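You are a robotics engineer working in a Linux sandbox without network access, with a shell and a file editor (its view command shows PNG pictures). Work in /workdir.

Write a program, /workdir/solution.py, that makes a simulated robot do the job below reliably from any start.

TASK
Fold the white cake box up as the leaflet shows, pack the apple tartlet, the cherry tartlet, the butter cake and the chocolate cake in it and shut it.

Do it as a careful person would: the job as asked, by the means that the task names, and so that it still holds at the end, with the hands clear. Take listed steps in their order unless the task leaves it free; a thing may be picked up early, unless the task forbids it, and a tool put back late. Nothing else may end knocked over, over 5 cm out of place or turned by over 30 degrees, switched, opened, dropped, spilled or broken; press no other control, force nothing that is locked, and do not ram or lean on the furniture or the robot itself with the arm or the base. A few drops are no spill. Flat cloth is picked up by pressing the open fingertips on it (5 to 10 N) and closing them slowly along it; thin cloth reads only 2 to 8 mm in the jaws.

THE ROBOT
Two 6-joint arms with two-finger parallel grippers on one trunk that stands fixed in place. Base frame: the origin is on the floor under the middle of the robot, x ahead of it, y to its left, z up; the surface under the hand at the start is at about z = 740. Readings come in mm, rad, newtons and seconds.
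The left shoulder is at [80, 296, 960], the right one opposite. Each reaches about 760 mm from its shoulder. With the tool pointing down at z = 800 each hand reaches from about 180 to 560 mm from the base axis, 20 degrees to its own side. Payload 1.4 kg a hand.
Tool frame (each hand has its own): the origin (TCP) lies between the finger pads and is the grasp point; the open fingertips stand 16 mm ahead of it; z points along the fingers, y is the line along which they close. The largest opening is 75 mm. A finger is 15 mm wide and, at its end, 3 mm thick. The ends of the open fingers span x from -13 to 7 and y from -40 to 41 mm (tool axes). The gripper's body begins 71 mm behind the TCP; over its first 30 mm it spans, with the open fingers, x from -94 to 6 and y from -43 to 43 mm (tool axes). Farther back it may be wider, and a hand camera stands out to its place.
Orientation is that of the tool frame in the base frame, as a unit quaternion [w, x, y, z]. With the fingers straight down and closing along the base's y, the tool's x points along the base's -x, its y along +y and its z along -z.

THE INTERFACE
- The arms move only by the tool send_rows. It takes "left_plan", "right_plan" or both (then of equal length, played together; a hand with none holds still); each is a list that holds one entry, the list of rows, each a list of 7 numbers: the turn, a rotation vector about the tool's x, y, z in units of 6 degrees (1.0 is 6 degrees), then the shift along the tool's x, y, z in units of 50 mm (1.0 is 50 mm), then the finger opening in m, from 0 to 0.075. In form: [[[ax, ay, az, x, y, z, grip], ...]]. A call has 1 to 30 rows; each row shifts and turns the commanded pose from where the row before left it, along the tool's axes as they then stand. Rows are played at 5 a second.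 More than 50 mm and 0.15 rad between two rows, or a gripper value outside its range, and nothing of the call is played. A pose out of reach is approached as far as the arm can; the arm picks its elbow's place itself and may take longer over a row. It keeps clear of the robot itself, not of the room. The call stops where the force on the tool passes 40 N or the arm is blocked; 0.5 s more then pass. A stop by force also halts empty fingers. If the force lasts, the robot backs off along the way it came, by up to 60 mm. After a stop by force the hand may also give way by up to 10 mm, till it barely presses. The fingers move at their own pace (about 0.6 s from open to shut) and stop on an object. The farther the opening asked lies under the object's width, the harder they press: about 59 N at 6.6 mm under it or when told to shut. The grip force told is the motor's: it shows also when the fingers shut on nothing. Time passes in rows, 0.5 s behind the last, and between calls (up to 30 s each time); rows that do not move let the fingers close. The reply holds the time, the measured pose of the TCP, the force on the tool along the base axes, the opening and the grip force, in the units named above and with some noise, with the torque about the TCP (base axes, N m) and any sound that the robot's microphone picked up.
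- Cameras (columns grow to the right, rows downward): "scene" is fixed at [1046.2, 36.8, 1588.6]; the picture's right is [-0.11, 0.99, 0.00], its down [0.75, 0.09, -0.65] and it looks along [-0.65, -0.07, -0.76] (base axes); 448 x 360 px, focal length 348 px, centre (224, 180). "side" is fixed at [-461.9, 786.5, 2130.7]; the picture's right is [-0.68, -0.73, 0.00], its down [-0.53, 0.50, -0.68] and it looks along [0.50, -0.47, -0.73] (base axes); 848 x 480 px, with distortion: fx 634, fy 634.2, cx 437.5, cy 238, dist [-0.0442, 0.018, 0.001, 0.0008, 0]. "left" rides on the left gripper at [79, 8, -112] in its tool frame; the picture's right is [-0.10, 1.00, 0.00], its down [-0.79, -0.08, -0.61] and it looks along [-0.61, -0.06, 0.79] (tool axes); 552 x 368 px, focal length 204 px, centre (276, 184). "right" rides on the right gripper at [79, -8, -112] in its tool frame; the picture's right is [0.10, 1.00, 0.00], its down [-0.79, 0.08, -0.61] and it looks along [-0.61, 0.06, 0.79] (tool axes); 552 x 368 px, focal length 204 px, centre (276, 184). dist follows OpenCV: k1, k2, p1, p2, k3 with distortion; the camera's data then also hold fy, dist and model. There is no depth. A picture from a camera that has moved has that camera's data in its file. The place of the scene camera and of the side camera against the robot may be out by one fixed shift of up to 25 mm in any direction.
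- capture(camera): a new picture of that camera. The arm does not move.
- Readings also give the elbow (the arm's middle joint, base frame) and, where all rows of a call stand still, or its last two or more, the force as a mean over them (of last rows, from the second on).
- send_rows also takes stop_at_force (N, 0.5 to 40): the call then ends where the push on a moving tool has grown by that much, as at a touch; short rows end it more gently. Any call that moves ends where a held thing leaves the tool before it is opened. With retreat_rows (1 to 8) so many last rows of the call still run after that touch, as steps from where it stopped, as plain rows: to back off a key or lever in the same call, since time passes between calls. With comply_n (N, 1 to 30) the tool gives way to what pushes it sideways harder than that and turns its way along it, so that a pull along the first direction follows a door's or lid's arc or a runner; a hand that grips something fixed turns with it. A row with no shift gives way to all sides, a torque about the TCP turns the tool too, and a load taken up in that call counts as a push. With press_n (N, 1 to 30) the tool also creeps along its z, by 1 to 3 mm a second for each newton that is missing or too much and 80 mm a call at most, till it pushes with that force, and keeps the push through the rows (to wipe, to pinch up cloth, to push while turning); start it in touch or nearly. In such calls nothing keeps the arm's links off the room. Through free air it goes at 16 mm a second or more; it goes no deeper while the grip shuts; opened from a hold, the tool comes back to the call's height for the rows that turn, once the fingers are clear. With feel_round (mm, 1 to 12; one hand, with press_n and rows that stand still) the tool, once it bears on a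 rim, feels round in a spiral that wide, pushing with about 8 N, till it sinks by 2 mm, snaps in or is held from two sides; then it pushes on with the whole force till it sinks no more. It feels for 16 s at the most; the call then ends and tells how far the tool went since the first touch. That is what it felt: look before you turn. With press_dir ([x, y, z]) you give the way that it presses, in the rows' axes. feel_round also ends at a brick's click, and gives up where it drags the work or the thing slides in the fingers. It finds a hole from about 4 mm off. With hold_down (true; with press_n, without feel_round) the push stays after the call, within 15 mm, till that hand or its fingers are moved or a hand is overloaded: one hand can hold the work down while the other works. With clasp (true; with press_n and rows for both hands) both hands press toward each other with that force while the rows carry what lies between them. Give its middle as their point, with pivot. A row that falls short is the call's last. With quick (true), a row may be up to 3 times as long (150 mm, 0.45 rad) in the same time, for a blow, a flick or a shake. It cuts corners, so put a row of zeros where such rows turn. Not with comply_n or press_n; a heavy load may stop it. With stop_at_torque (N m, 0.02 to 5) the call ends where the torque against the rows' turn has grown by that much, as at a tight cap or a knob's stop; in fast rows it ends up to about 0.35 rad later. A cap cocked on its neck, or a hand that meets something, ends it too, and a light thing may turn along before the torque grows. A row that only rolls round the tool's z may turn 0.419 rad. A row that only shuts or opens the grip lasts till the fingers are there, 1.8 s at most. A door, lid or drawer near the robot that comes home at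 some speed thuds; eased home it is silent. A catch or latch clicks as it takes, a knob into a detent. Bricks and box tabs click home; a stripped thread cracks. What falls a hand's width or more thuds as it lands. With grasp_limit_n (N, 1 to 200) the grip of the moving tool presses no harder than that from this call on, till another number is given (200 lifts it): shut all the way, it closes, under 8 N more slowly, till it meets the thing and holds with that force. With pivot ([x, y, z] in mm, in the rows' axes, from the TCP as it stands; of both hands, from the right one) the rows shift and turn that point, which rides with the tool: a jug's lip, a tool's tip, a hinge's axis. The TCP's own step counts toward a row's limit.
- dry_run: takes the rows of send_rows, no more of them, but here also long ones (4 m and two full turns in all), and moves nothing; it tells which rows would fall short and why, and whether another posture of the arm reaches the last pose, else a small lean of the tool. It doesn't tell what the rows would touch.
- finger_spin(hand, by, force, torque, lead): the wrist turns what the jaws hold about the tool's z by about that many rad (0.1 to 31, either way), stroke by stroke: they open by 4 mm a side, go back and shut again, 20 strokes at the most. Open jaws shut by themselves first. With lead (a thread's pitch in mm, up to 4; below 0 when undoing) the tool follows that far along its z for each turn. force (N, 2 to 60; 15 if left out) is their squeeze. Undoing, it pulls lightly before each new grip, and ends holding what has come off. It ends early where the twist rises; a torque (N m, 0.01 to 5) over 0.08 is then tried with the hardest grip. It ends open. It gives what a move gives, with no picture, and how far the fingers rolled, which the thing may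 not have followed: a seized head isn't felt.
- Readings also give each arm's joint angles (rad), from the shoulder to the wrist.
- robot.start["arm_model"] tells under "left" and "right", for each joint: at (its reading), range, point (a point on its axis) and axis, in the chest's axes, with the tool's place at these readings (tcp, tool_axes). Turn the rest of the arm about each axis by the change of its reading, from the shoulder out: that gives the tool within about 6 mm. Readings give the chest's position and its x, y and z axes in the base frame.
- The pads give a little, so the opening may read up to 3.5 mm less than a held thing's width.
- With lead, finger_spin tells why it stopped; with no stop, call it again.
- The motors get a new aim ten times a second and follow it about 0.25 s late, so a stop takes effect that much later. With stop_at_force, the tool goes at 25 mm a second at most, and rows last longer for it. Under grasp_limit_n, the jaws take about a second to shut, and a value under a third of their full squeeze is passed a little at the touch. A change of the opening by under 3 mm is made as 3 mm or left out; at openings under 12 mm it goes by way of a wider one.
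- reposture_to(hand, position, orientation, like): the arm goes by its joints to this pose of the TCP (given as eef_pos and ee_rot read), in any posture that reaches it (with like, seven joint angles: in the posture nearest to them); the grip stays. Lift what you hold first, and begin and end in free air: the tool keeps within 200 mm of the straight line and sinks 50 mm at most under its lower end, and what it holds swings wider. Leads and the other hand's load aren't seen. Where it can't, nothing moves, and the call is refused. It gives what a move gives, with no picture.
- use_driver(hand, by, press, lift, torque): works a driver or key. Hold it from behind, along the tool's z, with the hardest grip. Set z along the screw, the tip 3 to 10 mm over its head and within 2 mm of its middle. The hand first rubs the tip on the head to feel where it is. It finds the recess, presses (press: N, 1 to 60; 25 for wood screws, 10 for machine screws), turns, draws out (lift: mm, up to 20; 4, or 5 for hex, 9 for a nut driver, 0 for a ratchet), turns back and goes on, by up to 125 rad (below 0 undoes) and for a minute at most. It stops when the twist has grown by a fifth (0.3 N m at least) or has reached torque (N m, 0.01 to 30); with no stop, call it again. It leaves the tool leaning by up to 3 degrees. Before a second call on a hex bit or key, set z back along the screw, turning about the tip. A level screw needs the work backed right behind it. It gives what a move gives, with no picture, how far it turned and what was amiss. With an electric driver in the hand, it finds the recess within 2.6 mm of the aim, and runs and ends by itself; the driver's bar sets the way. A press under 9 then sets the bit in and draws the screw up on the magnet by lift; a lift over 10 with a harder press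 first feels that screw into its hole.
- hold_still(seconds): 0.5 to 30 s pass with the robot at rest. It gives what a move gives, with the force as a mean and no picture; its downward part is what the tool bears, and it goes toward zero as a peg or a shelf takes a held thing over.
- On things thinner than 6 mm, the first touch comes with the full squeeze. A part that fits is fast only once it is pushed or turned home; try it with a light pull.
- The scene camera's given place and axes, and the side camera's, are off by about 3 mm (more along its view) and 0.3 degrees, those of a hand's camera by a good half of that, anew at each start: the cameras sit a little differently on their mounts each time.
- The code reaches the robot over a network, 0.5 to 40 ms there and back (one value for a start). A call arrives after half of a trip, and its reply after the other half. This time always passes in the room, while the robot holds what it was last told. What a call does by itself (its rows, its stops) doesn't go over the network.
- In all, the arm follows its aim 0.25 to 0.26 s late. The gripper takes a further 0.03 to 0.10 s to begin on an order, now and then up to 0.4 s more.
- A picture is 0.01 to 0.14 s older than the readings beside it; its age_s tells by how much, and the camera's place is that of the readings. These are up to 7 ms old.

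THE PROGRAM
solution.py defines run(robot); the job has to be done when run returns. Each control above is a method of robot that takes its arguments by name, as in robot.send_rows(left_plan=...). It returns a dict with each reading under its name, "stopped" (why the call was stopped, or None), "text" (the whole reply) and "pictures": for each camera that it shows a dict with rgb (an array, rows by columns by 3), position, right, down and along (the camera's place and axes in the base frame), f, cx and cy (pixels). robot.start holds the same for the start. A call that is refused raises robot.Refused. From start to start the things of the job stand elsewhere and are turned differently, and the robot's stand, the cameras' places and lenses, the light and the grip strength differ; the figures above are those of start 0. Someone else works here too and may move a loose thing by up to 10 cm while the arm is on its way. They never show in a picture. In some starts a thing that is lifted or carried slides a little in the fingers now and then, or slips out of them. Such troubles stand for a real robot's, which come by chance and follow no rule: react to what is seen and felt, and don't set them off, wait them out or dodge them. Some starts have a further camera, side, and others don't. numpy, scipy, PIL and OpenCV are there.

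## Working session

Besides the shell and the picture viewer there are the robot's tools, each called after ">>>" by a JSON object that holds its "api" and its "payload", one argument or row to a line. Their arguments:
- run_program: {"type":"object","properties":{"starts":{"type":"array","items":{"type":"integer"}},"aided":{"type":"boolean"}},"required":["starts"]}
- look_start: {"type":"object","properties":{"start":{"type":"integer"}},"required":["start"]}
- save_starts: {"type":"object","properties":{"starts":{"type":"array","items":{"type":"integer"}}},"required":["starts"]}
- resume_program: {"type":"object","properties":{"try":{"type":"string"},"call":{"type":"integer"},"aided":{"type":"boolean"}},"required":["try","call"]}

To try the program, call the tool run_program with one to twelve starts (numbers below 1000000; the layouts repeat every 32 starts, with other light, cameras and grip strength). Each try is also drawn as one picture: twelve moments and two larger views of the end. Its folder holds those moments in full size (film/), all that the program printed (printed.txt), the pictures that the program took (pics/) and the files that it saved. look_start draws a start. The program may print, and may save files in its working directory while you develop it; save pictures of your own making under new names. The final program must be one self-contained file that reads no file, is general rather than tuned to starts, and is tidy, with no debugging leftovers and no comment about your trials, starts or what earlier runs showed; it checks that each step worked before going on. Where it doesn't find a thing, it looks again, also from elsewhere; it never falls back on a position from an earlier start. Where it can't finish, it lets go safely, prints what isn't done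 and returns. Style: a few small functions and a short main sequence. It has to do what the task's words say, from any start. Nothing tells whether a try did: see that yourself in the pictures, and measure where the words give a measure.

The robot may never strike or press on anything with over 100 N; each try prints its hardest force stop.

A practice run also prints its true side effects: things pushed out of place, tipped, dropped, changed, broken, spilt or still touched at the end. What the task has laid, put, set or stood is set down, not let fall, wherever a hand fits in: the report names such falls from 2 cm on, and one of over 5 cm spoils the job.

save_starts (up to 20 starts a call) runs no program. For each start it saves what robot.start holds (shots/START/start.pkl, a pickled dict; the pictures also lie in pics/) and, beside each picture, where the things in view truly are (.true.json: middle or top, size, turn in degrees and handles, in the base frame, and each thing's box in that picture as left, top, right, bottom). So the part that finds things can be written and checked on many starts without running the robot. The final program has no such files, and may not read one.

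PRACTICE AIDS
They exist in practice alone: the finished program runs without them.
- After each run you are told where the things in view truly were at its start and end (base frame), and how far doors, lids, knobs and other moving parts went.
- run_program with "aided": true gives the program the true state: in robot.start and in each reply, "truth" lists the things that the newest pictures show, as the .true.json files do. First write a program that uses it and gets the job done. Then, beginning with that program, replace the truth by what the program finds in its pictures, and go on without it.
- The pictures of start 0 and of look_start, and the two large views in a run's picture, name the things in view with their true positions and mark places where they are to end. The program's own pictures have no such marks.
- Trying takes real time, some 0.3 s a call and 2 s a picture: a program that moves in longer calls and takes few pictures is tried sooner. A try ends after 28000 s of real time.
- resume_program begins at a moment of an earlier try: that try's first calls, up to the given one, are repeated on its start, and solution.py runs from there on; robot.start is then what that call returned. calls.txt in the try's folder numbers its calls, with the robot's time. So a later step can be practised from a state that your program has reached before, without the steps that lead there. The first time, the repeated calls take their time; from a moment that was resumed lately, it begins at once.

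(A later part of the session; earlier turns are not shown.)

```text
truly, parts that move: white cake box wall top turns from 90 (shut) to 0 (open) degrees: -0 at the start, -0 to 97.7 on the way, 89.4 at the end; white cake box right front ear turns from 90 (shut) to 0 (open) degrees: -0 at the start, -31.3 to 154.5 on the way, 89.6 at the end; white cake box inner wall turns from 90 (shut) to 0 (open) degrees: 0 at the start, 0 to 108.2 on the way, 89.9 at the end; white cake box left back ear turns from 90 (shut) to 0 (open) degrees: 0 at the start, -24.2 to 156.7 on the way, 89.4 at the end; white cake box front wall turns from 90 (shut) to 0 (open) degrees: -0 at the start, -3.4 to 90.6 on the way, 89.4 at the end; white cake box left side turns from 90 (shut) to 0 (open) degrees: 0 at the start, 0 to 144.9 on the way, 89.4 at the end; white cake box right side turns from 90 (shut) to 0 (open) degrees: 0 at the start, 0 to 147.5 on the way, 90.3 at the end; white cake box left lid wing turns from 90 (shut) to 0 (open) degrees: 0 at the start, 0 to 158.4 on the way, 93.4 at the end

start 3316: the program ran to its end; ended at 2509 s after 907 calls; force stops 0; side effects: none; picture: runs/084_start3316/film.png
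truly, at the start (base frame, mm): white cake box middle [403.0, 38.0, 741.0], turned -104.0 degrees; apple tartlet middle [360.0, 291.0, 757.0], turned 1.0 degrees; white cake box inside top [405.0, 38.0, 743.0], turned -104.0 degrees; cherry tartlet middle [359.0, 377.0, 757.0], turned 41.0 degrees; butter cake middle [294.0, -331.0, 757.0], turned -6.0 degrees; chocolate cake middle [380.0, -324.0, 757.0], turned 34.0 degrees; white cake box left front ear middle [333.0, 169.0, 741.0], turned to -0.0 degrees (shut 90.0, open 0.0); white cake box left side middle [430.0, 145.0, 741.0], turned to 0.0 degrees (shut 90.0, open 0.0); white cake box front wall middle [308.0, 62.0, 741.0], turned to -0.0 degrees (shut 90.0, open 0.0); white cake box wall top middle [282.0, 68.0, 741.0], turned to -0.0 degrees (shut 90.0, open 0.0); white cake box inner wall middle [257.0, 75.0, 741.0], turned to 0.0 degrees (shut 90.0, open 0.0); tartlet board middle [359.0, 334.0, 744.0], turned 1.0 degrees; white cake box left back ear middle [524.0, 122.0, 741.0], turned to 0.0 degrees (shut 90.0, open 0.0); white cake box right front ear middle [280.0, -44.0, 741.0], turned to -0.0 degrees (shut 90.0, open 0.0); white cake box back wall middle [498.0, 15.0, 741.0], turned to -0.0 degrees (shut 90.0, open 0.0); white cake box right side middle [377.0, -69.0, 741.0], turned to 0.0 degrees (shut 90.0, open 0.0)
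truly, at the end (base frame, mm): white cake box middle [467.0, -75.0, 741.0], turned -2.0 degrees; apple tartlet middle [422.0, -57.0, 752.0], turned 7.0 degrees; white cake box inside top [467.0, -74.0, 743.0], turned -2.0 degrees; cherry tartlet middle [426.0, -109.0, 752.0], turned 112.0 degrees; butter cake middle [512.0, -55.0, 752.0], turned 107.0 degrees; chocolate cake middle [503.0, -105.0, 752.0], turned 144.0 degrees; cake board middle [337.0, -328.0, 744.0], turned -86.0 degrees; tartlet board middle [359.0, 334.0, 744.0], turned 1.0 degrees; white cake box left front ear middle [407.0, -144.0, 765.0], turned to 89.6 degrees (shut 90.0, open 0.0); white cake box wall top middle [464.0, -146.0, 789.0], turned to 90.5 degrees (shut 90.0, open 0.0); white cake box front wall middle [464.0, -150.0, 765.0], turned to 89.4 degrees (shut 90.0, open 0.0); white cake box inner wall middle [465.0, -143.0, 765.0], turned to 88.6 degrees (shut 90.0, open 0.0); white cake box left side middle [380.0, -73.0, 765.0], turned to 90.4 degrees (shut 90.0, open 0.0); white cake box right front ear middle [522.0, -148.0, 765.0], turned to 89.6 degrees (shut 90.0, open 0.0); white cake box left lid wing middle [387.0, 3.0, 847.0], turned to 89.0 degrees (shut 90.0, open 0.0); white cake box lid middle [470.0, 18.0, 846.0], turned to 47.7 degrees (shut 90.0, open 0.0)
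truly, parts that move: white cake box left front ear turns from 90 (shut) to 0 (open) degrees: -0 at the start, -18.6 to 155 on the way, 89.6 at the end; white cake box left side turns from 90 (shut) to 0 (open) degrees: 0 at the start, 0 to 142.8 on the way, 90.4 at the end; white cake box front wall turns from 90 (shut) to 0 (open) degrees: -0 at the start, -0.1 to 91.5 on the way, 89.4 at the end; white cake box wall top turns from 90 (shut) to 0 (open) degrees: -0 at the start, -0 to 96.8 on the way, 90.5 at the end; white cake box inner wall turns from 90 (shut) to 0 (open) degrees: 0 at the start, -0.1 to 110.1 on the way, 88.6 at the end; white cake box left back ear turns from 90 (shut) to 0 (open) degrees: 0 at the start, -18.6 to 156.1 on the way, 89.2 at the end; white cake box right front ear turns from 90 (shut) to 0 (open) degrees: -0 at the start, -15.3 to 150.5 on the way, 89.6 at the end; white cake box back wall turns from 90 (shut) to 0 (open) degrees: -0 at the start, -9 to 90.6 on the way, 50.7 at the end
Letting go and looking again: the flap does not go in
Letting go and looking again: the box is not to be seen
Letting go and looking again: no way to fold the flap
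Letting go and looking again: no way to fold the flap
Letting go and looking again: no way to fold the flap
Letting go and looking again: no way to fold the flap
Letting go and looking again: the flap does not go in
Letting go and looking again: no way to fold the flap
Not done: shut (lid)

start 3350: the program ran to its end; ended at 1558 s after 624 calls; force stops 0; side effects: none; picture: runs/084_start3350/film.png
truly, at the start (base frame, mm): white cake box middle [386.0, 13.0, 741.0], turned 69.0 degrees; apple tartlet middle [351.0, 392.0, 757.0], turned 172.0 degrees; white cake box inside top [385.0, 13.0, 743.0], turned 69.0 degrees; cherry tartlet middle [339.0, 307.0, 757.0], turned -148.0 degrees; butter cake middle [303.0, -265.0, 757.0], turned -69.0 degrees; chocolate cake middle [348.0, -339.0, 757.0], turned -29.0 degrees; white cake box right back ear middle [336.0, 151.0, 741.0], turned to 0.0 degrees (shut 90.0, open 0.0); white cake box right lid wing middle [243.0, 176.0, 741.0], turned to 0.0 degrees (shut 90.0, open 0.0); white cake box right side middle [427.0, 115.0, 741.0], turned to 0.0 degrees (shut 90.0, open 0.0); white cake box left back ear middle [256.0, -54.0, 741.0], turned to 0.0 degrees (shut 90.0, open 0.0); white cake box back wall middle [295.0, 49.0, 741.0], turned to -0.0 degrees (shut 90.0, open 0.0); tartlet board middle [345.0, 350.0, 744.0], turned 172.0 degrees; white cake box left side middle [346.0, -90.0, 741.0], turned to 0.0 degrees (shut 90.0, open 0.0); white cake box lid middle [209.0, 82.0, 741.0], turned to -0.0 degrees (shut 90.0, open 0.0); white cake box left lid wing middle [170.0, -9.0, 741.0], turned to 0.0 degrees (shut 90.0, open 0.0); white cake box right front ear middle [520.0, 79.0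, 741.0], turned to -0.0 degrees (shut 90.0, open 0.0)
truly, at the end (base frame, mm): white cake box middle [447.0, -15.0, 741.0], turned -2.0 degrees; apple tartlet middle [414.0, 15.0, 752.0], turned 112.0 degrees; white cake box inside top [447.0, -13.0, 743.0], turned -2.0 degrees; butter cake middle [483.0, -40.0, 752.0], turned 82.0 degrees; chocolate cake middle [487.0, 22.0, 752.0], turned 12.0 degrees; tartlet board middle [345.0, 350.0, 744.0], turned 172.0 degrees; cake board middle [326.0, -302.0, 744.0], turned -149.0 degrees; white cake box left front ear middle [387.0, -84.0, 765.0], turned to 89.6 degrees (shut 90.0, open 0.0); white cake box wall top middle [444.0, -86.0, 788.0], turned to 91.2 degrees (shut 90.0, open 0.0); white cake box front wall middle [444.0, -89.0, 765.0], turned to 89.4 degrees (shut 90.0, open 0.0); white cake box left back ear middle [389.0, 58.0, 765.0], turned to 89.4 degrees (shut 90.0, open 0.0); white cake box inner wall middle [444.0, -83.0, 765.0], turned to 89.0 degrees (shut 90.0, open 0.0); white cake box lid flap middle [445.0, -78.0, 767.0], turned to 84.7 degrees (shut 90.0, open 0.0); white cake box back wall middle [449.0, 60.0, 765.0], turned to 87.4 degrees (shut 90.0, open 0.0); white cake box right front ear middle [502.0, -88.0, 765.0], turned to 89.6 degrees (shut 90.0, open 0.0); white cake box left side middle [360.0, -12.0, 765.0], turned to 90.0 degrees (shut 90.0, open 0.0)
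truly, parts that move: white cake box right back ear turns from 90 (shut) to 0 (open) degrees: 0 at the start, -49.4 to 150.2 on the way, 89.4 at the end; white cake box right lid wing turns from 90 (shut) to 0 (open) degrees: 0 at the start, 0 to 159 on the way, 93.5 at the end; white cake box right side turns from 90 (shut) to 0 (open) degrees: 0 at the start, 0 to 152.3 on the way, 89.5 at the end; white cake box left back ear turns from 90 (shut) to 0 (open) degrees: 0 at the start, -18.5 to 156.2 on the way, 89.4 at the end; white cake box back wall turns from 90 (shut) to 0 (open) degrees: -0 at the start, -10.4 to 90.6 on the way, 87.4 at the end; white cake box left side turns from 90 (shut) to 0 (open) degrees: 0 at the start, 0 to 142.8 on the way, 90 at the end; white cake box lid turns from 90 (shut) to 0 (open) degrees: -0 at the start, -0.2 to 93.8 on the way, 93.8 at the end; white cake box left lid wing turns from 90 (shut) to 0 (open) degrees: 0 at the start, 0 to 158 on the way, 93.1 at the end
Letting go and looking again: the box is not as expected

start 3391: the program ran to its end; ended at 1345 s after 528 calls; force stops 0; side effects: none; picture: runs/084_start3391/film.png
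truly, at the start (base frame, mm): white cake box middle [359.0, 65.0, 741.0], turned -88.0 degrees; apple tartlet middle [528.0, 269.0, 757.0], turned 71.0 degrees; white cake box inside top [360.0, 65.0, 743.0], turned -88.0 degrees; cherry tartlet middle [446.0, 297.0, 757.0], turned 111.0 degrees; butter cake middle [345.0, -238.0, 757.0], turned 3.0 degrees; chocolate cake middle [429.0, -218.0, 757.0], turned 43.0 degrees; white cake box left side middle [355.0, 175.0, 741.0], turned to 0.0 degrees (shut 90.0, open 0.0); white cake box left front ear middle [255.0, 171.0, 741.0], turned to -0.0 degrees (shut 90.0, open 0.0); white cake box front wall middle [261.0, 61.0, 741.0], turned to -0.0 degrees (shut 90.0, open 0.0); white cake box right side middle [362.0, -45.0, 741.0], turned to 0.0 degrees (shut 90.0, open 0.0); white cake box right front ear middle [263.0, -49.0, 741.0], turned to -0.0 degrees (shut 90.0, open 0.0); white cake box wall top middle [234.0, 60.0, 741.0], turned to -0.0 degrees (shut 90.0, open 0.0); cake board middle [387.0, -228.0, 744.0], turned -77.0 degrees; white cake box inner wall middle [208.0, 59.0, 741.0], turned to -0.0 degrees (shut 90.0, open 0.0); white cake box left back ear middle [452.0, 178.0, 741.0], turned to 0.0 degrees (shut 90.0, open 0.0); white cake box right back ear middle [460.0, -42.0, 741.0], turned to 0.0 degrees (shut 90.0, open 0.0)
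truly, at the end (base frame, mm): white cake box middle [472.0, 5.0, 741.0], turned 0.0 degrees; butter cake middle [436.0, 37.0, 752.0], turned 82.0 degrees; chocolate cake middle [505.0, -26.0, 752.0], turned 145.0 degrees; cake board middle [387.0, -228.0, 744.0], turned -77.0 degrees; tartlet board middle [487.0, 283.0, 744.0], turned 71.0 degrees; white cake box left back ear middle [413.0, 76.0, 765.0], turned to 89.4 degrees (shut 90.0, open 0.0); white cake box left front ear middle [414.0, -66.0, 765.0], turned to 89.6 degrees (shut 90.0, open 0.0); white cake box wall top middle [472.0, -66.0, 789.0], turned to 88.2 degrees (shut 90.0, open 0.0); white cake box back wall middle [473.0, 80.0, 765.0], turned to 87.4 degrees (shut 90.0, open 0.0); white cake box front wall middle [472.0, -70.0, 765.0], turned to 89.4 degrees (shut 90.0, open 0.0); white cake box inner wall middle [472.0, -63.0, 766.0], turned to 90.9 degrees (shut 90.0, open 0.0); white cake box lid flap middle [472.0, -58.0, 767.0], turned to 86.0 degrees (shut 90.0, open 0.0); white cake box left lid wing middle [390.0, 10.0, 769.0], turned to 88.8 degrees (shut 90.0, open 0.0); white cake box left side middle [386.0, 5.0, 765.0], turned to 89.4 degrees (shut 90.0, open 0.0)
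truly, parts that move: white cake box left side turns from 90 (shut) to 0 (open) degrees: 0 at the start, 0 to 141.2 on the way, 89.4 at the end; white cake box left front ear turns from 90 (shut) to 0 (open) degrees: -0 at the start, -13.9 to 154.2 on the way, 89.6 at the end; white cake box front wall turns from 90 (shut) to 0 (open) degrees: -0 at the start, -0.4 to 92.2 on the way, 89.4 at the end; white cake box right side turns from 90 (shut) to 0 (open) degrees: 0 at the start, 0 to 141.3 on the way, 90.2 at the end; white cake box right front ear turns from 90 (shut) to 0 (open) degrees: -0 at the start, -13.6 to 151.4 on the way, 89.6 at the end; white cake box wall top turns from 90 (shut) to 0 (open) degrees: -0 at the start, -0.2 to 96.6 on the way, 88.2 at the end; white cake box inner wall turns from 90 (shut) to 0 (open) degrees: -0 at the start, -0 to 110.9 on the way, 90.9 at the end; white cake box left back ear turns from 90 (shut) to 0 (open) degrees: 0 at the start, -13.9 to 151.3 on the way, 89.4 at the end
```

```bash
cd /workdir; ls runs/084_start3316 runs/084_start3316/film; ls runs/084_start3316/pics | grep png | sed 's/.png//' | awk -F_ '$1>440' | tr '\n' ' '; sed -n '455,600p' runs/084_start3316/calls.txt | awk '{printf "%s:%s%s ", $1, int($2), substr($4,1,1)}'
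```

```text
runs/084_start3316:
calls.txt
film
film.png
pics
printed.txt
solution.py

runs/084_start3316/film:
00_0s.png
01_58s.png
02_115s.png
03_223s.png
04_362s.png
05_571s.png
06_835s.png
07_1031s.png
08_1277s.png
09_1670s.png
10_2080s.png
11_2509s.png
443_right 445_right 467_right 470_right 472_right 475_left 477_left 479_left 485_right 489_left 491_left 493_left 498_right 500_right 506_left 513_left 519_left 525_left 533_right 539_right 545_right 551_right 555_right 560_left 562_left 564_left 568_right 571_right 576_right 581_right 584_right 598_right 600_right 614_right 616_right 619_right 621_right 635_right 637_right 640_right 642_right 657_right 659_right 670_right 672_right 674_right 676_right 678_right 684_right 687_right 689_right 692_left 694_left 696_left 698_left 703_right 706_right 708_right 712_left 715_left 718_left 722_right 726_right 728_right 731_left 734_left 736_left 739_right 742_right 744_right 746_left 750_left 752_left 755_right 758_right 760_right 762_left 764_left 766_left 769_right 783_right 785_right 799_right 801_right 803_right 805_right 807_right 809_right 812_right 814_right 828_right 830_right 832_right 834_right 836_right 838_right 841_right 843_right 857_right 859_right 872_right 874_right 876_right 879_left 881_left 883_left 885_left 888_right 891_right 894_right 897_left 899_left 901_left 904_left 907_right 912_right 914_right 927_right 929_right 943_right 945_right 958_right 960_right 962_right 964_right 966_right 968_right 970_right 972_left 974_left 976_left 455:1297s 456:1297c 457:1300s 458:1303s 459:1309s 460:1314s 461:1315s 462:1315c 463:1318s 464:1320s 465:1324s 466:1326s 467:1330s 468:1330c 469:1333s 470:1336s 471:1343s 472:1343s 473:1350s 474:1351s 475:1351c 476:1354s 477:1356s 478:1360s 479:1362s 480:1366s 481:1366c 482:1369s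 483:1372s 484:1378s 485:1382s 486:1383s 487:1383c 488:1387s 489:1388s 490:1392s 491:1394s 492:1398s 493:1398c 494:1401s 495:1404s 496:1408s 497:1408c 498:1415s 499:1420s 500:1426s 501:1426c 502:1431s 503:1431c 504:1436s 505:1436c 506:1442s 507:1443s 508:1446s 509:1446c 510:1453s 511:1454s 512:1454c 513:1460s 514:1464s 515:1471s 516:1474s 517:1474c 518:1476s 519:1477s 520:1480s 521:1483s 522:1483c 523:1490s 524:1490s 525:1490c 526:1493s 527:1499s 528:1500s 529:1502s 530:1504s 531:1506s 532:1508s 533:1508s 534:1510s 535:1512s 536:1514s 537:1515s 538:1515c 539:1516s 540:1516c 541:1518s 542:1520s 543:1521s 544:1522s 545:1524s 546:1525s 547:1526s 548:1527s 549:1528s 550:1529s 551:1530s 552:1532s 553:1533s 554:1533c 555:1537s 556:1537c 557:1539s 558:1541s 559:1541c 560:1543s 561:1543c 562:1545s 563:1547s 564:1549s 565:1551s 566:1553s 567:1555s 568:1557s 569:1559s 570:1561s 571:1563s 572:1565s 573:1567s 574:1569s 575:1569c 576:1573s 577:1573c 578:1576s 579:1578s 580:1578c 581:1579s 582:1579c 583:1581s 584:1583s 585:1584s 586:1585s 587:1587s 588:1588s 589:1589s 590:1590s 591:1592s 592:1593s 593:1594s 594:1595s 595:1597s 596:1597c 597:1601s 598:1601c 599:1603s 600:1605s 
```

View /workdir/runs/084_start3316/film.png

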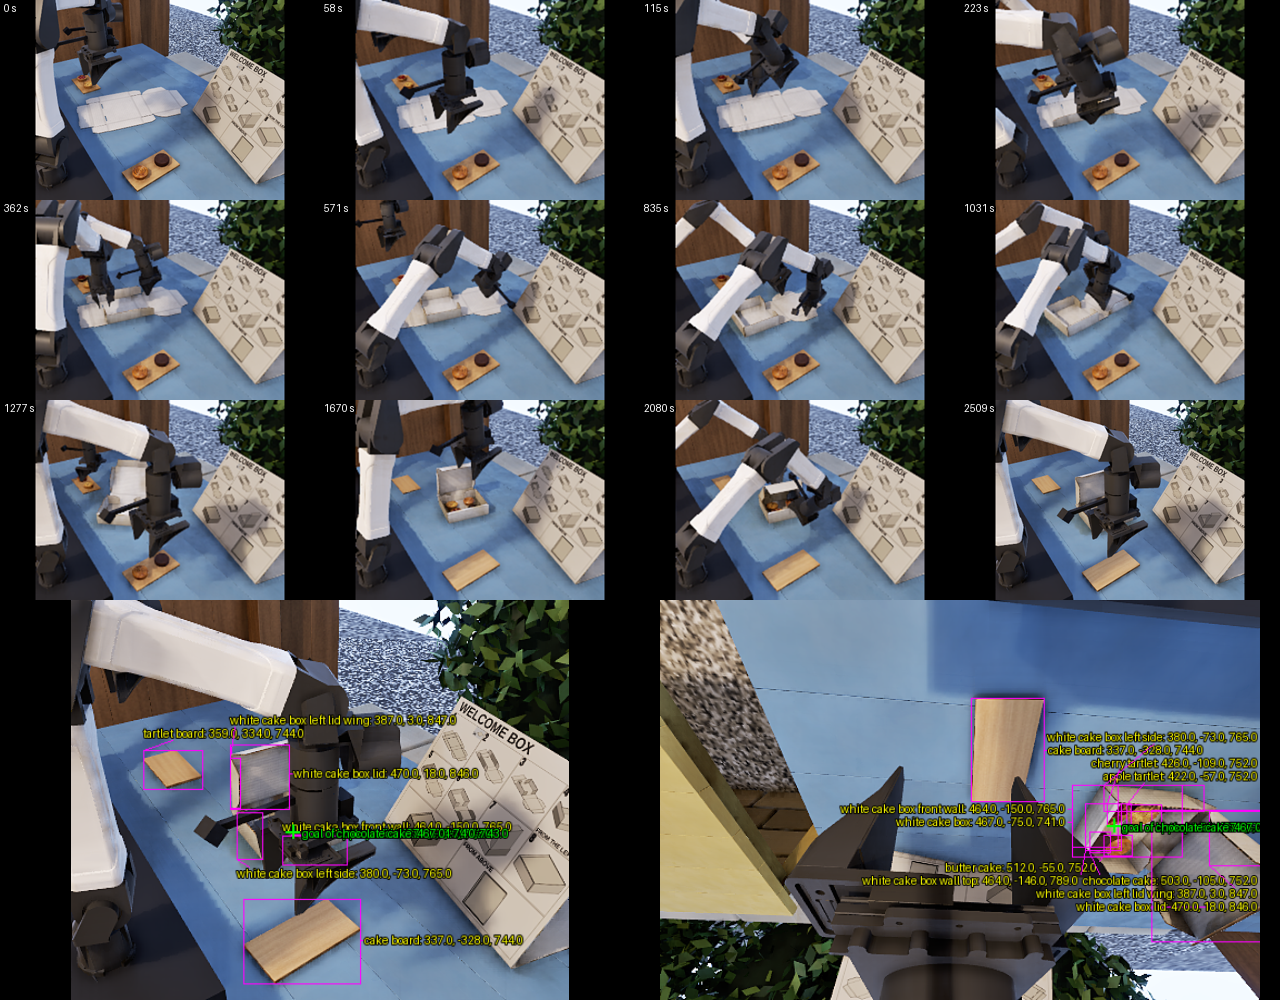

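```bash
cd /workdir && md5sum solution.py dev/final_v1.py && wc -l solution.py src/*.py && ls runs | tail -14
```

```text
52379262c9ed54796a192a8e2a0caadc  solution.py
52379262c9ed54796a192a8e2a0caadc  dev/final_v1.py
  1837 solution.py
   139 src/a_geo.py
    77 src/b_box.py
   169 src/c_arm.py
   194 src/d_vis.py
   118 src/dbg.py
   255 src/e_rig.py
   128 src/f_find.py
   262 src/g_plan.py
   319 src/h_fold.py
   104 src/i_pack.py
   143 src/j_shut.py
    64 src/k_main.py
  3809 total
083_start2658
083_start2697
084_start3001
084_start3040
084_start3075
084_start3109
084_start3143
084_start3176
084_start3212
084_start3245
084_start3281
084_start3316
084_start3350
084_start3391
```

```bash
cd /workdir && cat src/j_shut.py src/k_main.py
```

```text
LID = 'back', 'lid', 'flap', 'right wing', 'left wing', 'right back ear', 'left back ear'
BEAK = turn(X, 45) @ np.c_[Y, X, -Z]
CUP, POKE = 50, 27  # How far from their creases the lid and the flap are pushed.
CAUGHT = 85.5  # With the lid's edge below this height, the flap reaches behind the front wall.
AJAR, FED = {'back': 90, 'lid': 58}, ({'back': 86, 'lid': 66, 'flap': 104}, {'lid': 83})


def cupping(state, lean, flip, spare=0):
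    """The open hand with one fingertip on the lid and, once that is well over, the other behind the back wall: pose, opening, lever."""
    F = panel_poses(np.eye(4), state)['lid']
    over, angle = np.interp(state['back'] + state['lid'], (95, 130), (0, 1)), np.radians(max(state['lid'], 55))
    lever, span = 118 + over * (CUP - 118), (CUP * np.sin(angle) + 2, CUP * np.cos(angle) + 15)
    R = turn(X, -np.degrees(np.arctan2(span[1], span[0] + over * spare))) @ facing(Y, -Z, lean, flip)
    width = min(np.hypot(*span) + spare, 75)
    return tool_at(apply(F, [0, 120.7 + lever, -SKIN - 5 * abs(R[2, 0])]), R, TIP - flip * width / 2 * Y), width, lever


def shutting(rig, lids, flaps):
    """Ways to bring the lid over and down."""
    states = lids + flaps[::3]
    scenes = {k: rig.scene(LID, **states[k]) for k in np.linspace(0, len(states) - 1, 8).astype(int)}
    for arm, lean, flip in itertools.product(rig.arms, (0, -12, 12, -24, 24), (1, -1)):
        stations = [(*cupping(states[k], lean, flip, 28 * (k < len(lids)))[:2], scenes[k]) for k in scenes]
        stations = [(pose([0, 30, up]) @ stations[0][0], *stations[0][1:]) for up in (45, 0)] + stations
        yield arm, abs(lean) / 3, [(rig.box @ T, *rest) for T, *rest in stations], (lean, flip)


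def poking(state, rest):
    """The shut fingers, set steeper than they rest, with their foremost corner against the flap."""
    F = panel_poses(np.eye(4), state)['flap']
    return tool_at(apply(F, [0, 259 + POKE, -SKIN]), rest[:3, :3] @ turn(Y, -20), [6, 0, 16])


def tucking(rig, lids, flaps):
    """Ways for the shut fingers to lie on the front wall while the lid comes over, and then to push the flap in."""
    scenes = [rig.scene(DOUBLE, **state) for state in lids[::5]]
    for arm, swivel in itertools.product(rig.arms, (0, 10, -10, 20, -20)):
        T = tool_at([0, -70.5, 48], turn(Z, swivel) @ BEAK, [-10, 0, 10])
        stations = [(pose([0, -20, 40]) @ T, scenes[0])] + [(pose(6 * Z) @ T, scene) for scene in scenes]
        stations += [(pose([0, -20, 45]) @ poking(flaps[0], T), scenes[-1])]
        stations += [(poking(state, T), rig.scene(('lid', 'flap', *DOUBLE), **state)) for state in flaps[::5]]
        yield arm, abs(swivel) / 4, [(rig.box @ T, 0, scene) for T, scene in stations], T


def bring_over(rig, arm, style, lids):
    """Push the back wall up and the lid over, with as much force as the fingertip turns out to need, and set the other behind the wall."""
    start, more = cupping(lids[0], *style, 28)[0], 0
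    steer(rig, arm, [(pose([0, y, z]) @ start, NO_PUSH, 75) for y, z in ((30, 30), (30, 15), (30, 0), (20, 0), (10, 0))])
    for part in [*np.array_split(lids, 4), lids[-1:]]:
        rows = []
        for state in part:
            T, width, lever = cupping(state, *style, 28)
            normal = panel_poses(np.eye(4), state)['lid'][:3, 2]
            moment = 200 * min(1, 0.2 + (state['back'] + state['lid'] - lids[0]['back'] - lids[0]['lid']) / 40)
            rows.append((T, (moment / (lever + 47 * (state['back'] < 90)) + more) * normal, width))
        steer(rig, arm, rows)
        more = np.clip(more + 0.6 * arm.lag(rig.box[:3, :3] @ normal), -2, 3); log('   more', more)
    peek(rig, 'over', arm)
    steer(rig, arm, [(T, rows[-1][1], width) for T, width, _ in (cupping(state, *style, spare) for spare in (20, 13, 8, 4, 0, 0))])
    rig.angles = state; peek(rig, 'cupped', arm)


def rim_height(rig, arm):
    """Look how the lid stands, and tell how high its front edge is."""
    rig.search(arm, ['lid', 'flap'], [])
    return apply(panel_poses(np.eye(4), rig.angles)['lid'], 259 * Y)[2]


def feed_in(rig, arm, style, helper, rest):
    """One hand pushes the flap in while the other lowers the lid; both learn the forces that keep them on their ways.
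    Tells whether the flap has got behind the front wall."""
    square_to = lambda panel, state: panel_poses(np.eye(4), state)[panel][:3, 2]
    rig.travel(helper, rig.box @ pose([0, -20, 45]) @ poking({**rig.angles, **AJAR}, rest))
    for _ in range(2):
        T, width, _ = cupping(AJAR, *style)
        rig.go(arm, rig.box @ T, width, rig.box[:3, :3] @ (2 * square_to('lid', AJAR)), step=4)
        rig.angles = {**rig.angles, **AJAR}
        rim_height(rig, helper)
    seen, B, heavier, more = rig.angles, rig.box[:3, :3], np.zeros(3), np.zeros(3)
    ahead, slack, states = np.clip(AJAR['lid'] - seen['lid'], -6, 6), arm.lag(B @ square_to('lid', seen)), sweep(seen, *FED, step=2)
    steer(rig, helper, [(pose([0, -by, 2.5 * by]) @ poking(seen, rest), NO_PUSH) for by in (14, 10, 7, 4, 2)]); peek(rig, f'touch {slack:.1f}', helper)

    def rows(state, fade=1, off=0, up=0):
        sprung = (state['flap'] - seen['flap']) / (max(105, seen['flap'] / KEEPS) - seen['flap'])
        poke = 160 / POKE * sprung * square_to('flap', state) + more
        push = np.interp(state['flap'] + state['lid'], (160, 180), (2, 4)) * square_to('lid', state) + heavier
        T, width, _ = cupping({'back': 90, 'lid': state['back'] + state['lid'] - 90 + ahead}, *style)
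        return ((rig.box @ T, width, B @ [0, min(push[1], -0.7 * fade * poke[1]), push[2]]),
                (rig.box @ pose([0, -off, up]) @ poking(state, rest), 0, fade * B @ poke))

    def play(steps):
        rig.together({hand: tuple(zip(*column)) for hand, column in zip((arm, helper), zip(*steps))})

    rim = np.inf
    for n, part in enumerate(np.array_split(states, 12) + [states[-1:] * 2] * 4):
        play([rows(state) for state in part])
        rig.angles, down = part[-1], square_to('lid', part[-1]); peek(rig, f'flap {more} {heavier} {brief({k: part[-1][k] for k in LID[:3]}).replace("=", ":")}', helper)
        if n >= 11:
            before, rim = rim, rim_height(rig, helper); log('   rim', rim)
            # The fingers may come to lie on the front wall and keep the lid from sinking further.
            if rim < 79 or before - 1 < rim < CAUGHT:
                break
        heavier += 0.5 * (arm.lag(B @ down) - slack) * down
        more += [0, *(0.5 * helper.lag(B @ way) for way in (Y, Z))] if n < 11 else [0, 0.7, -0.7]
    up = max(0, apply(helper.true(), TIP)[2] - apply(helper.true(helper.aim), TIP)[2])
    play([rows(states[-1], fade, off, up) for fade, off in ((0.6, 0), (0.3, 2), (0, 5), (0, 12), (0, 20), (0, 30))]); peek(rig, 'out', helper)
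    return min(rim, rim_height(rig, helper)) < CAUGHT and (rig.angles['flap'] > 68 or rig.doubt['flap'] > 5)


def close_lid(rig):
    """Bring the lid over while the box is held by its front wall, feed the flap in and press the lid home."""
    lids = sweep({'lid': 0, **rig.angles}, {'back': 90, 'lid': max(8, rig.angles.get('lid', 0))}, AJAR, step=4)
    flaps = sweep(lids[-1], *FED, step=3)
    plan = lambda least: best_pair(rig, shutting(rig, lids, flaps), lambda _: tucking(rig, lids, flaps), least)
    (arm, _, stations, style), (helper, _, posts, rest) = arrange(rig, 'shut the lid', plan, [(390, 0, 0), (460, 0, 0)])
    rig.make_room(arm)
    rig.travel(helper, *posts[0][:2])
    rig.look(helper)
    steer(rig, helper, [(pose(up * Z) @ rest, NO_PUSH) for up in (30, 20, 12, 6, 2)] + [(rest, -force * Z) for force in (2, 5, 8, 10)]); peek(rig, 'holding', helper)
    rig.travel(arm, *stations[0][:2])
    bring_over(rig, arm, style, lids)
    steer(rig, helper, [(rest, -5 * Z)] + [(pose([0, y, z]) @ rest, NO_PUSH) for y, z in ((0, 0), (0, 5), (-15, 8), (-30, 8), (-45, 8))])
    if not any(feed_in(rig, arm, style, helper, rest) for _ in range(3)):
        raise Trouble('the flap does not go in')
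    T = pose([0, 16, 2]) @ rest
    rig.go(helper, rig.box @ pose([0, -45, 45]) @ T)
    steer(rig, helper, [(pose([0, y, z]) @ T, -force * Z) for y, z, force in (
        (-20, 45, 0), (0, 45, 0), (0, 35, 0), (0, 26, 1), (0, 18, 3), (0, 10, 4), (0, 4, 5), (0, 0, 7), (0, 0, 12))]); peek(rig, 'home', helper)
    rig.go(arm, backed(arm.true(arm.aim), 50), 75)
    rig.wait(8)
    steer(rig, helper, [(pose(z * Z) @ T, -force * Z) for z, force in ((0, 8), (0, 4), (0, 0), (5, 0), (15, 0), (30, 0), (50, 0))]); peek(rig, 'shut', helper)


def shut(rig, lid):
    """Shut the box and look at it. A lid whose flap is already in only needs pressing."""
    if rig.angles.get('back', 0) + rig.angles.get(lid, 0) < 158:
        close_lid(rig)
    else:
        press_home(rig, lid, -45, 12, LID + DOUBLE)
    rig.angles.update(back=88, lid=93, flap=86)
    survey(rig, LID[:3])


RAISED, UPRIGHT = 5.5, 76
# The steps in the leaflet's order: what to do, to which part, and how far that part has got when it is done.
STEPS = [*((pry, side, RAISED) for side in SIDES), *((bend, side, UPRIGHT) for side in SIDES),
         *((tuck, f'{hand} {end} ear', UPRIGHT) for hand in SIGN for end in ('front', 'back')),
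         (tip_forward, 'front', 12), (close_front, 'tabs', 2),
         *((pry, wing, RAISED) for wing in WINGS), *((bend, wing, UPRIGHT) for wing in WINGS),
         (fold_flap, 'flap', 20), (pack, 'cakes', 4), (shut, 'lid', 172)]
LOOSE = {**{side: [side, *ears] for side, ears in CHILDREN.items()}, 'tabs': CHAIN, 'flap': LID[:3], 'cakes': (), 'lid': LID[:3]}


def withdraw(rig):
    """Let go of everything without harm; a cake goes back where it came from. A hand that the other one hinders gets a second turn."""
    turns = sorted(rig.arms, key=lambda arm: arm is rig.holder)
    for arm in turns:
        try:
            if len(arm.load):
                carry(rig, arm, pose(54 * Z) @ arm.source)
                set_down(rig, arm, arm.source)
            elif arm.true()[2, 3] < TABLE + 170:
                shut_on_nothing = arm.width < 1
                release(rig, arm, min(75, arm.width + 24))
                rig.move(arm, [arm.true(arm.aim)] * 3, arm.grip if shut_on_nothing else 75)
        except Trouble:
            turns += [arm] * (len(turns) < 3)
    rig.holder, rig.lost, rig.angles = None, True, {name: a for name, a in rig.angles.items() if name not in MOVES}


def undone(rig, step):
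    _, part, enough = step
    return rig.angles.get(part, 0) + rig.angles.get('back', 0) * (part == 'lid') < enough


def achieve(rig, step):
    """Try a step till it has worked, and tell whether it has. After trouble everything is looked at afresh,
    and an earlier step on the same panels that turns out to be undone is done again first."""
    before = STEPS[:STEPS.index(step)]
    loose, others = (list(LOOSE.get(part, [part])) for _, part, _ in (step, *(before or [step])[-1:]))
    for rig.tries in range(9):
        try:
            if rig.lost:
                survey(rig, loose + [name for name in others if rig.tries > 2 and name not in loose])
            if undone(rig, step):
                action, part, _ = next((first for first in before if first[1] in loose and undone(rig, first)), step)
                log('STEP', action.__name__, part, rig.reply.get('t', '')); save(rig, f'{rig.robot.calls:03d}')
                action(rig, part)
            if not undone(rig, step):
                return True
            log('TROUBLE', 'only', rig.angles.get(step[1], 0))
        except Trouble as trouble:
            log('TROUBLE', trouble)
            print('Letting go and looking again:', trouble)
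            withdraw(rig)
    return False


def run(robot):
    rig = Rig(robot)
    left = list(itertools.dropwhile(lambda step: achieve(rig, step), STEPS))
    with contextlib.suppress(Trouble):
        rig.clear()
    for action, part, _ in left:
        print(f"Not done: {action.__name__.replace('_', ' ')} ({part})")
```

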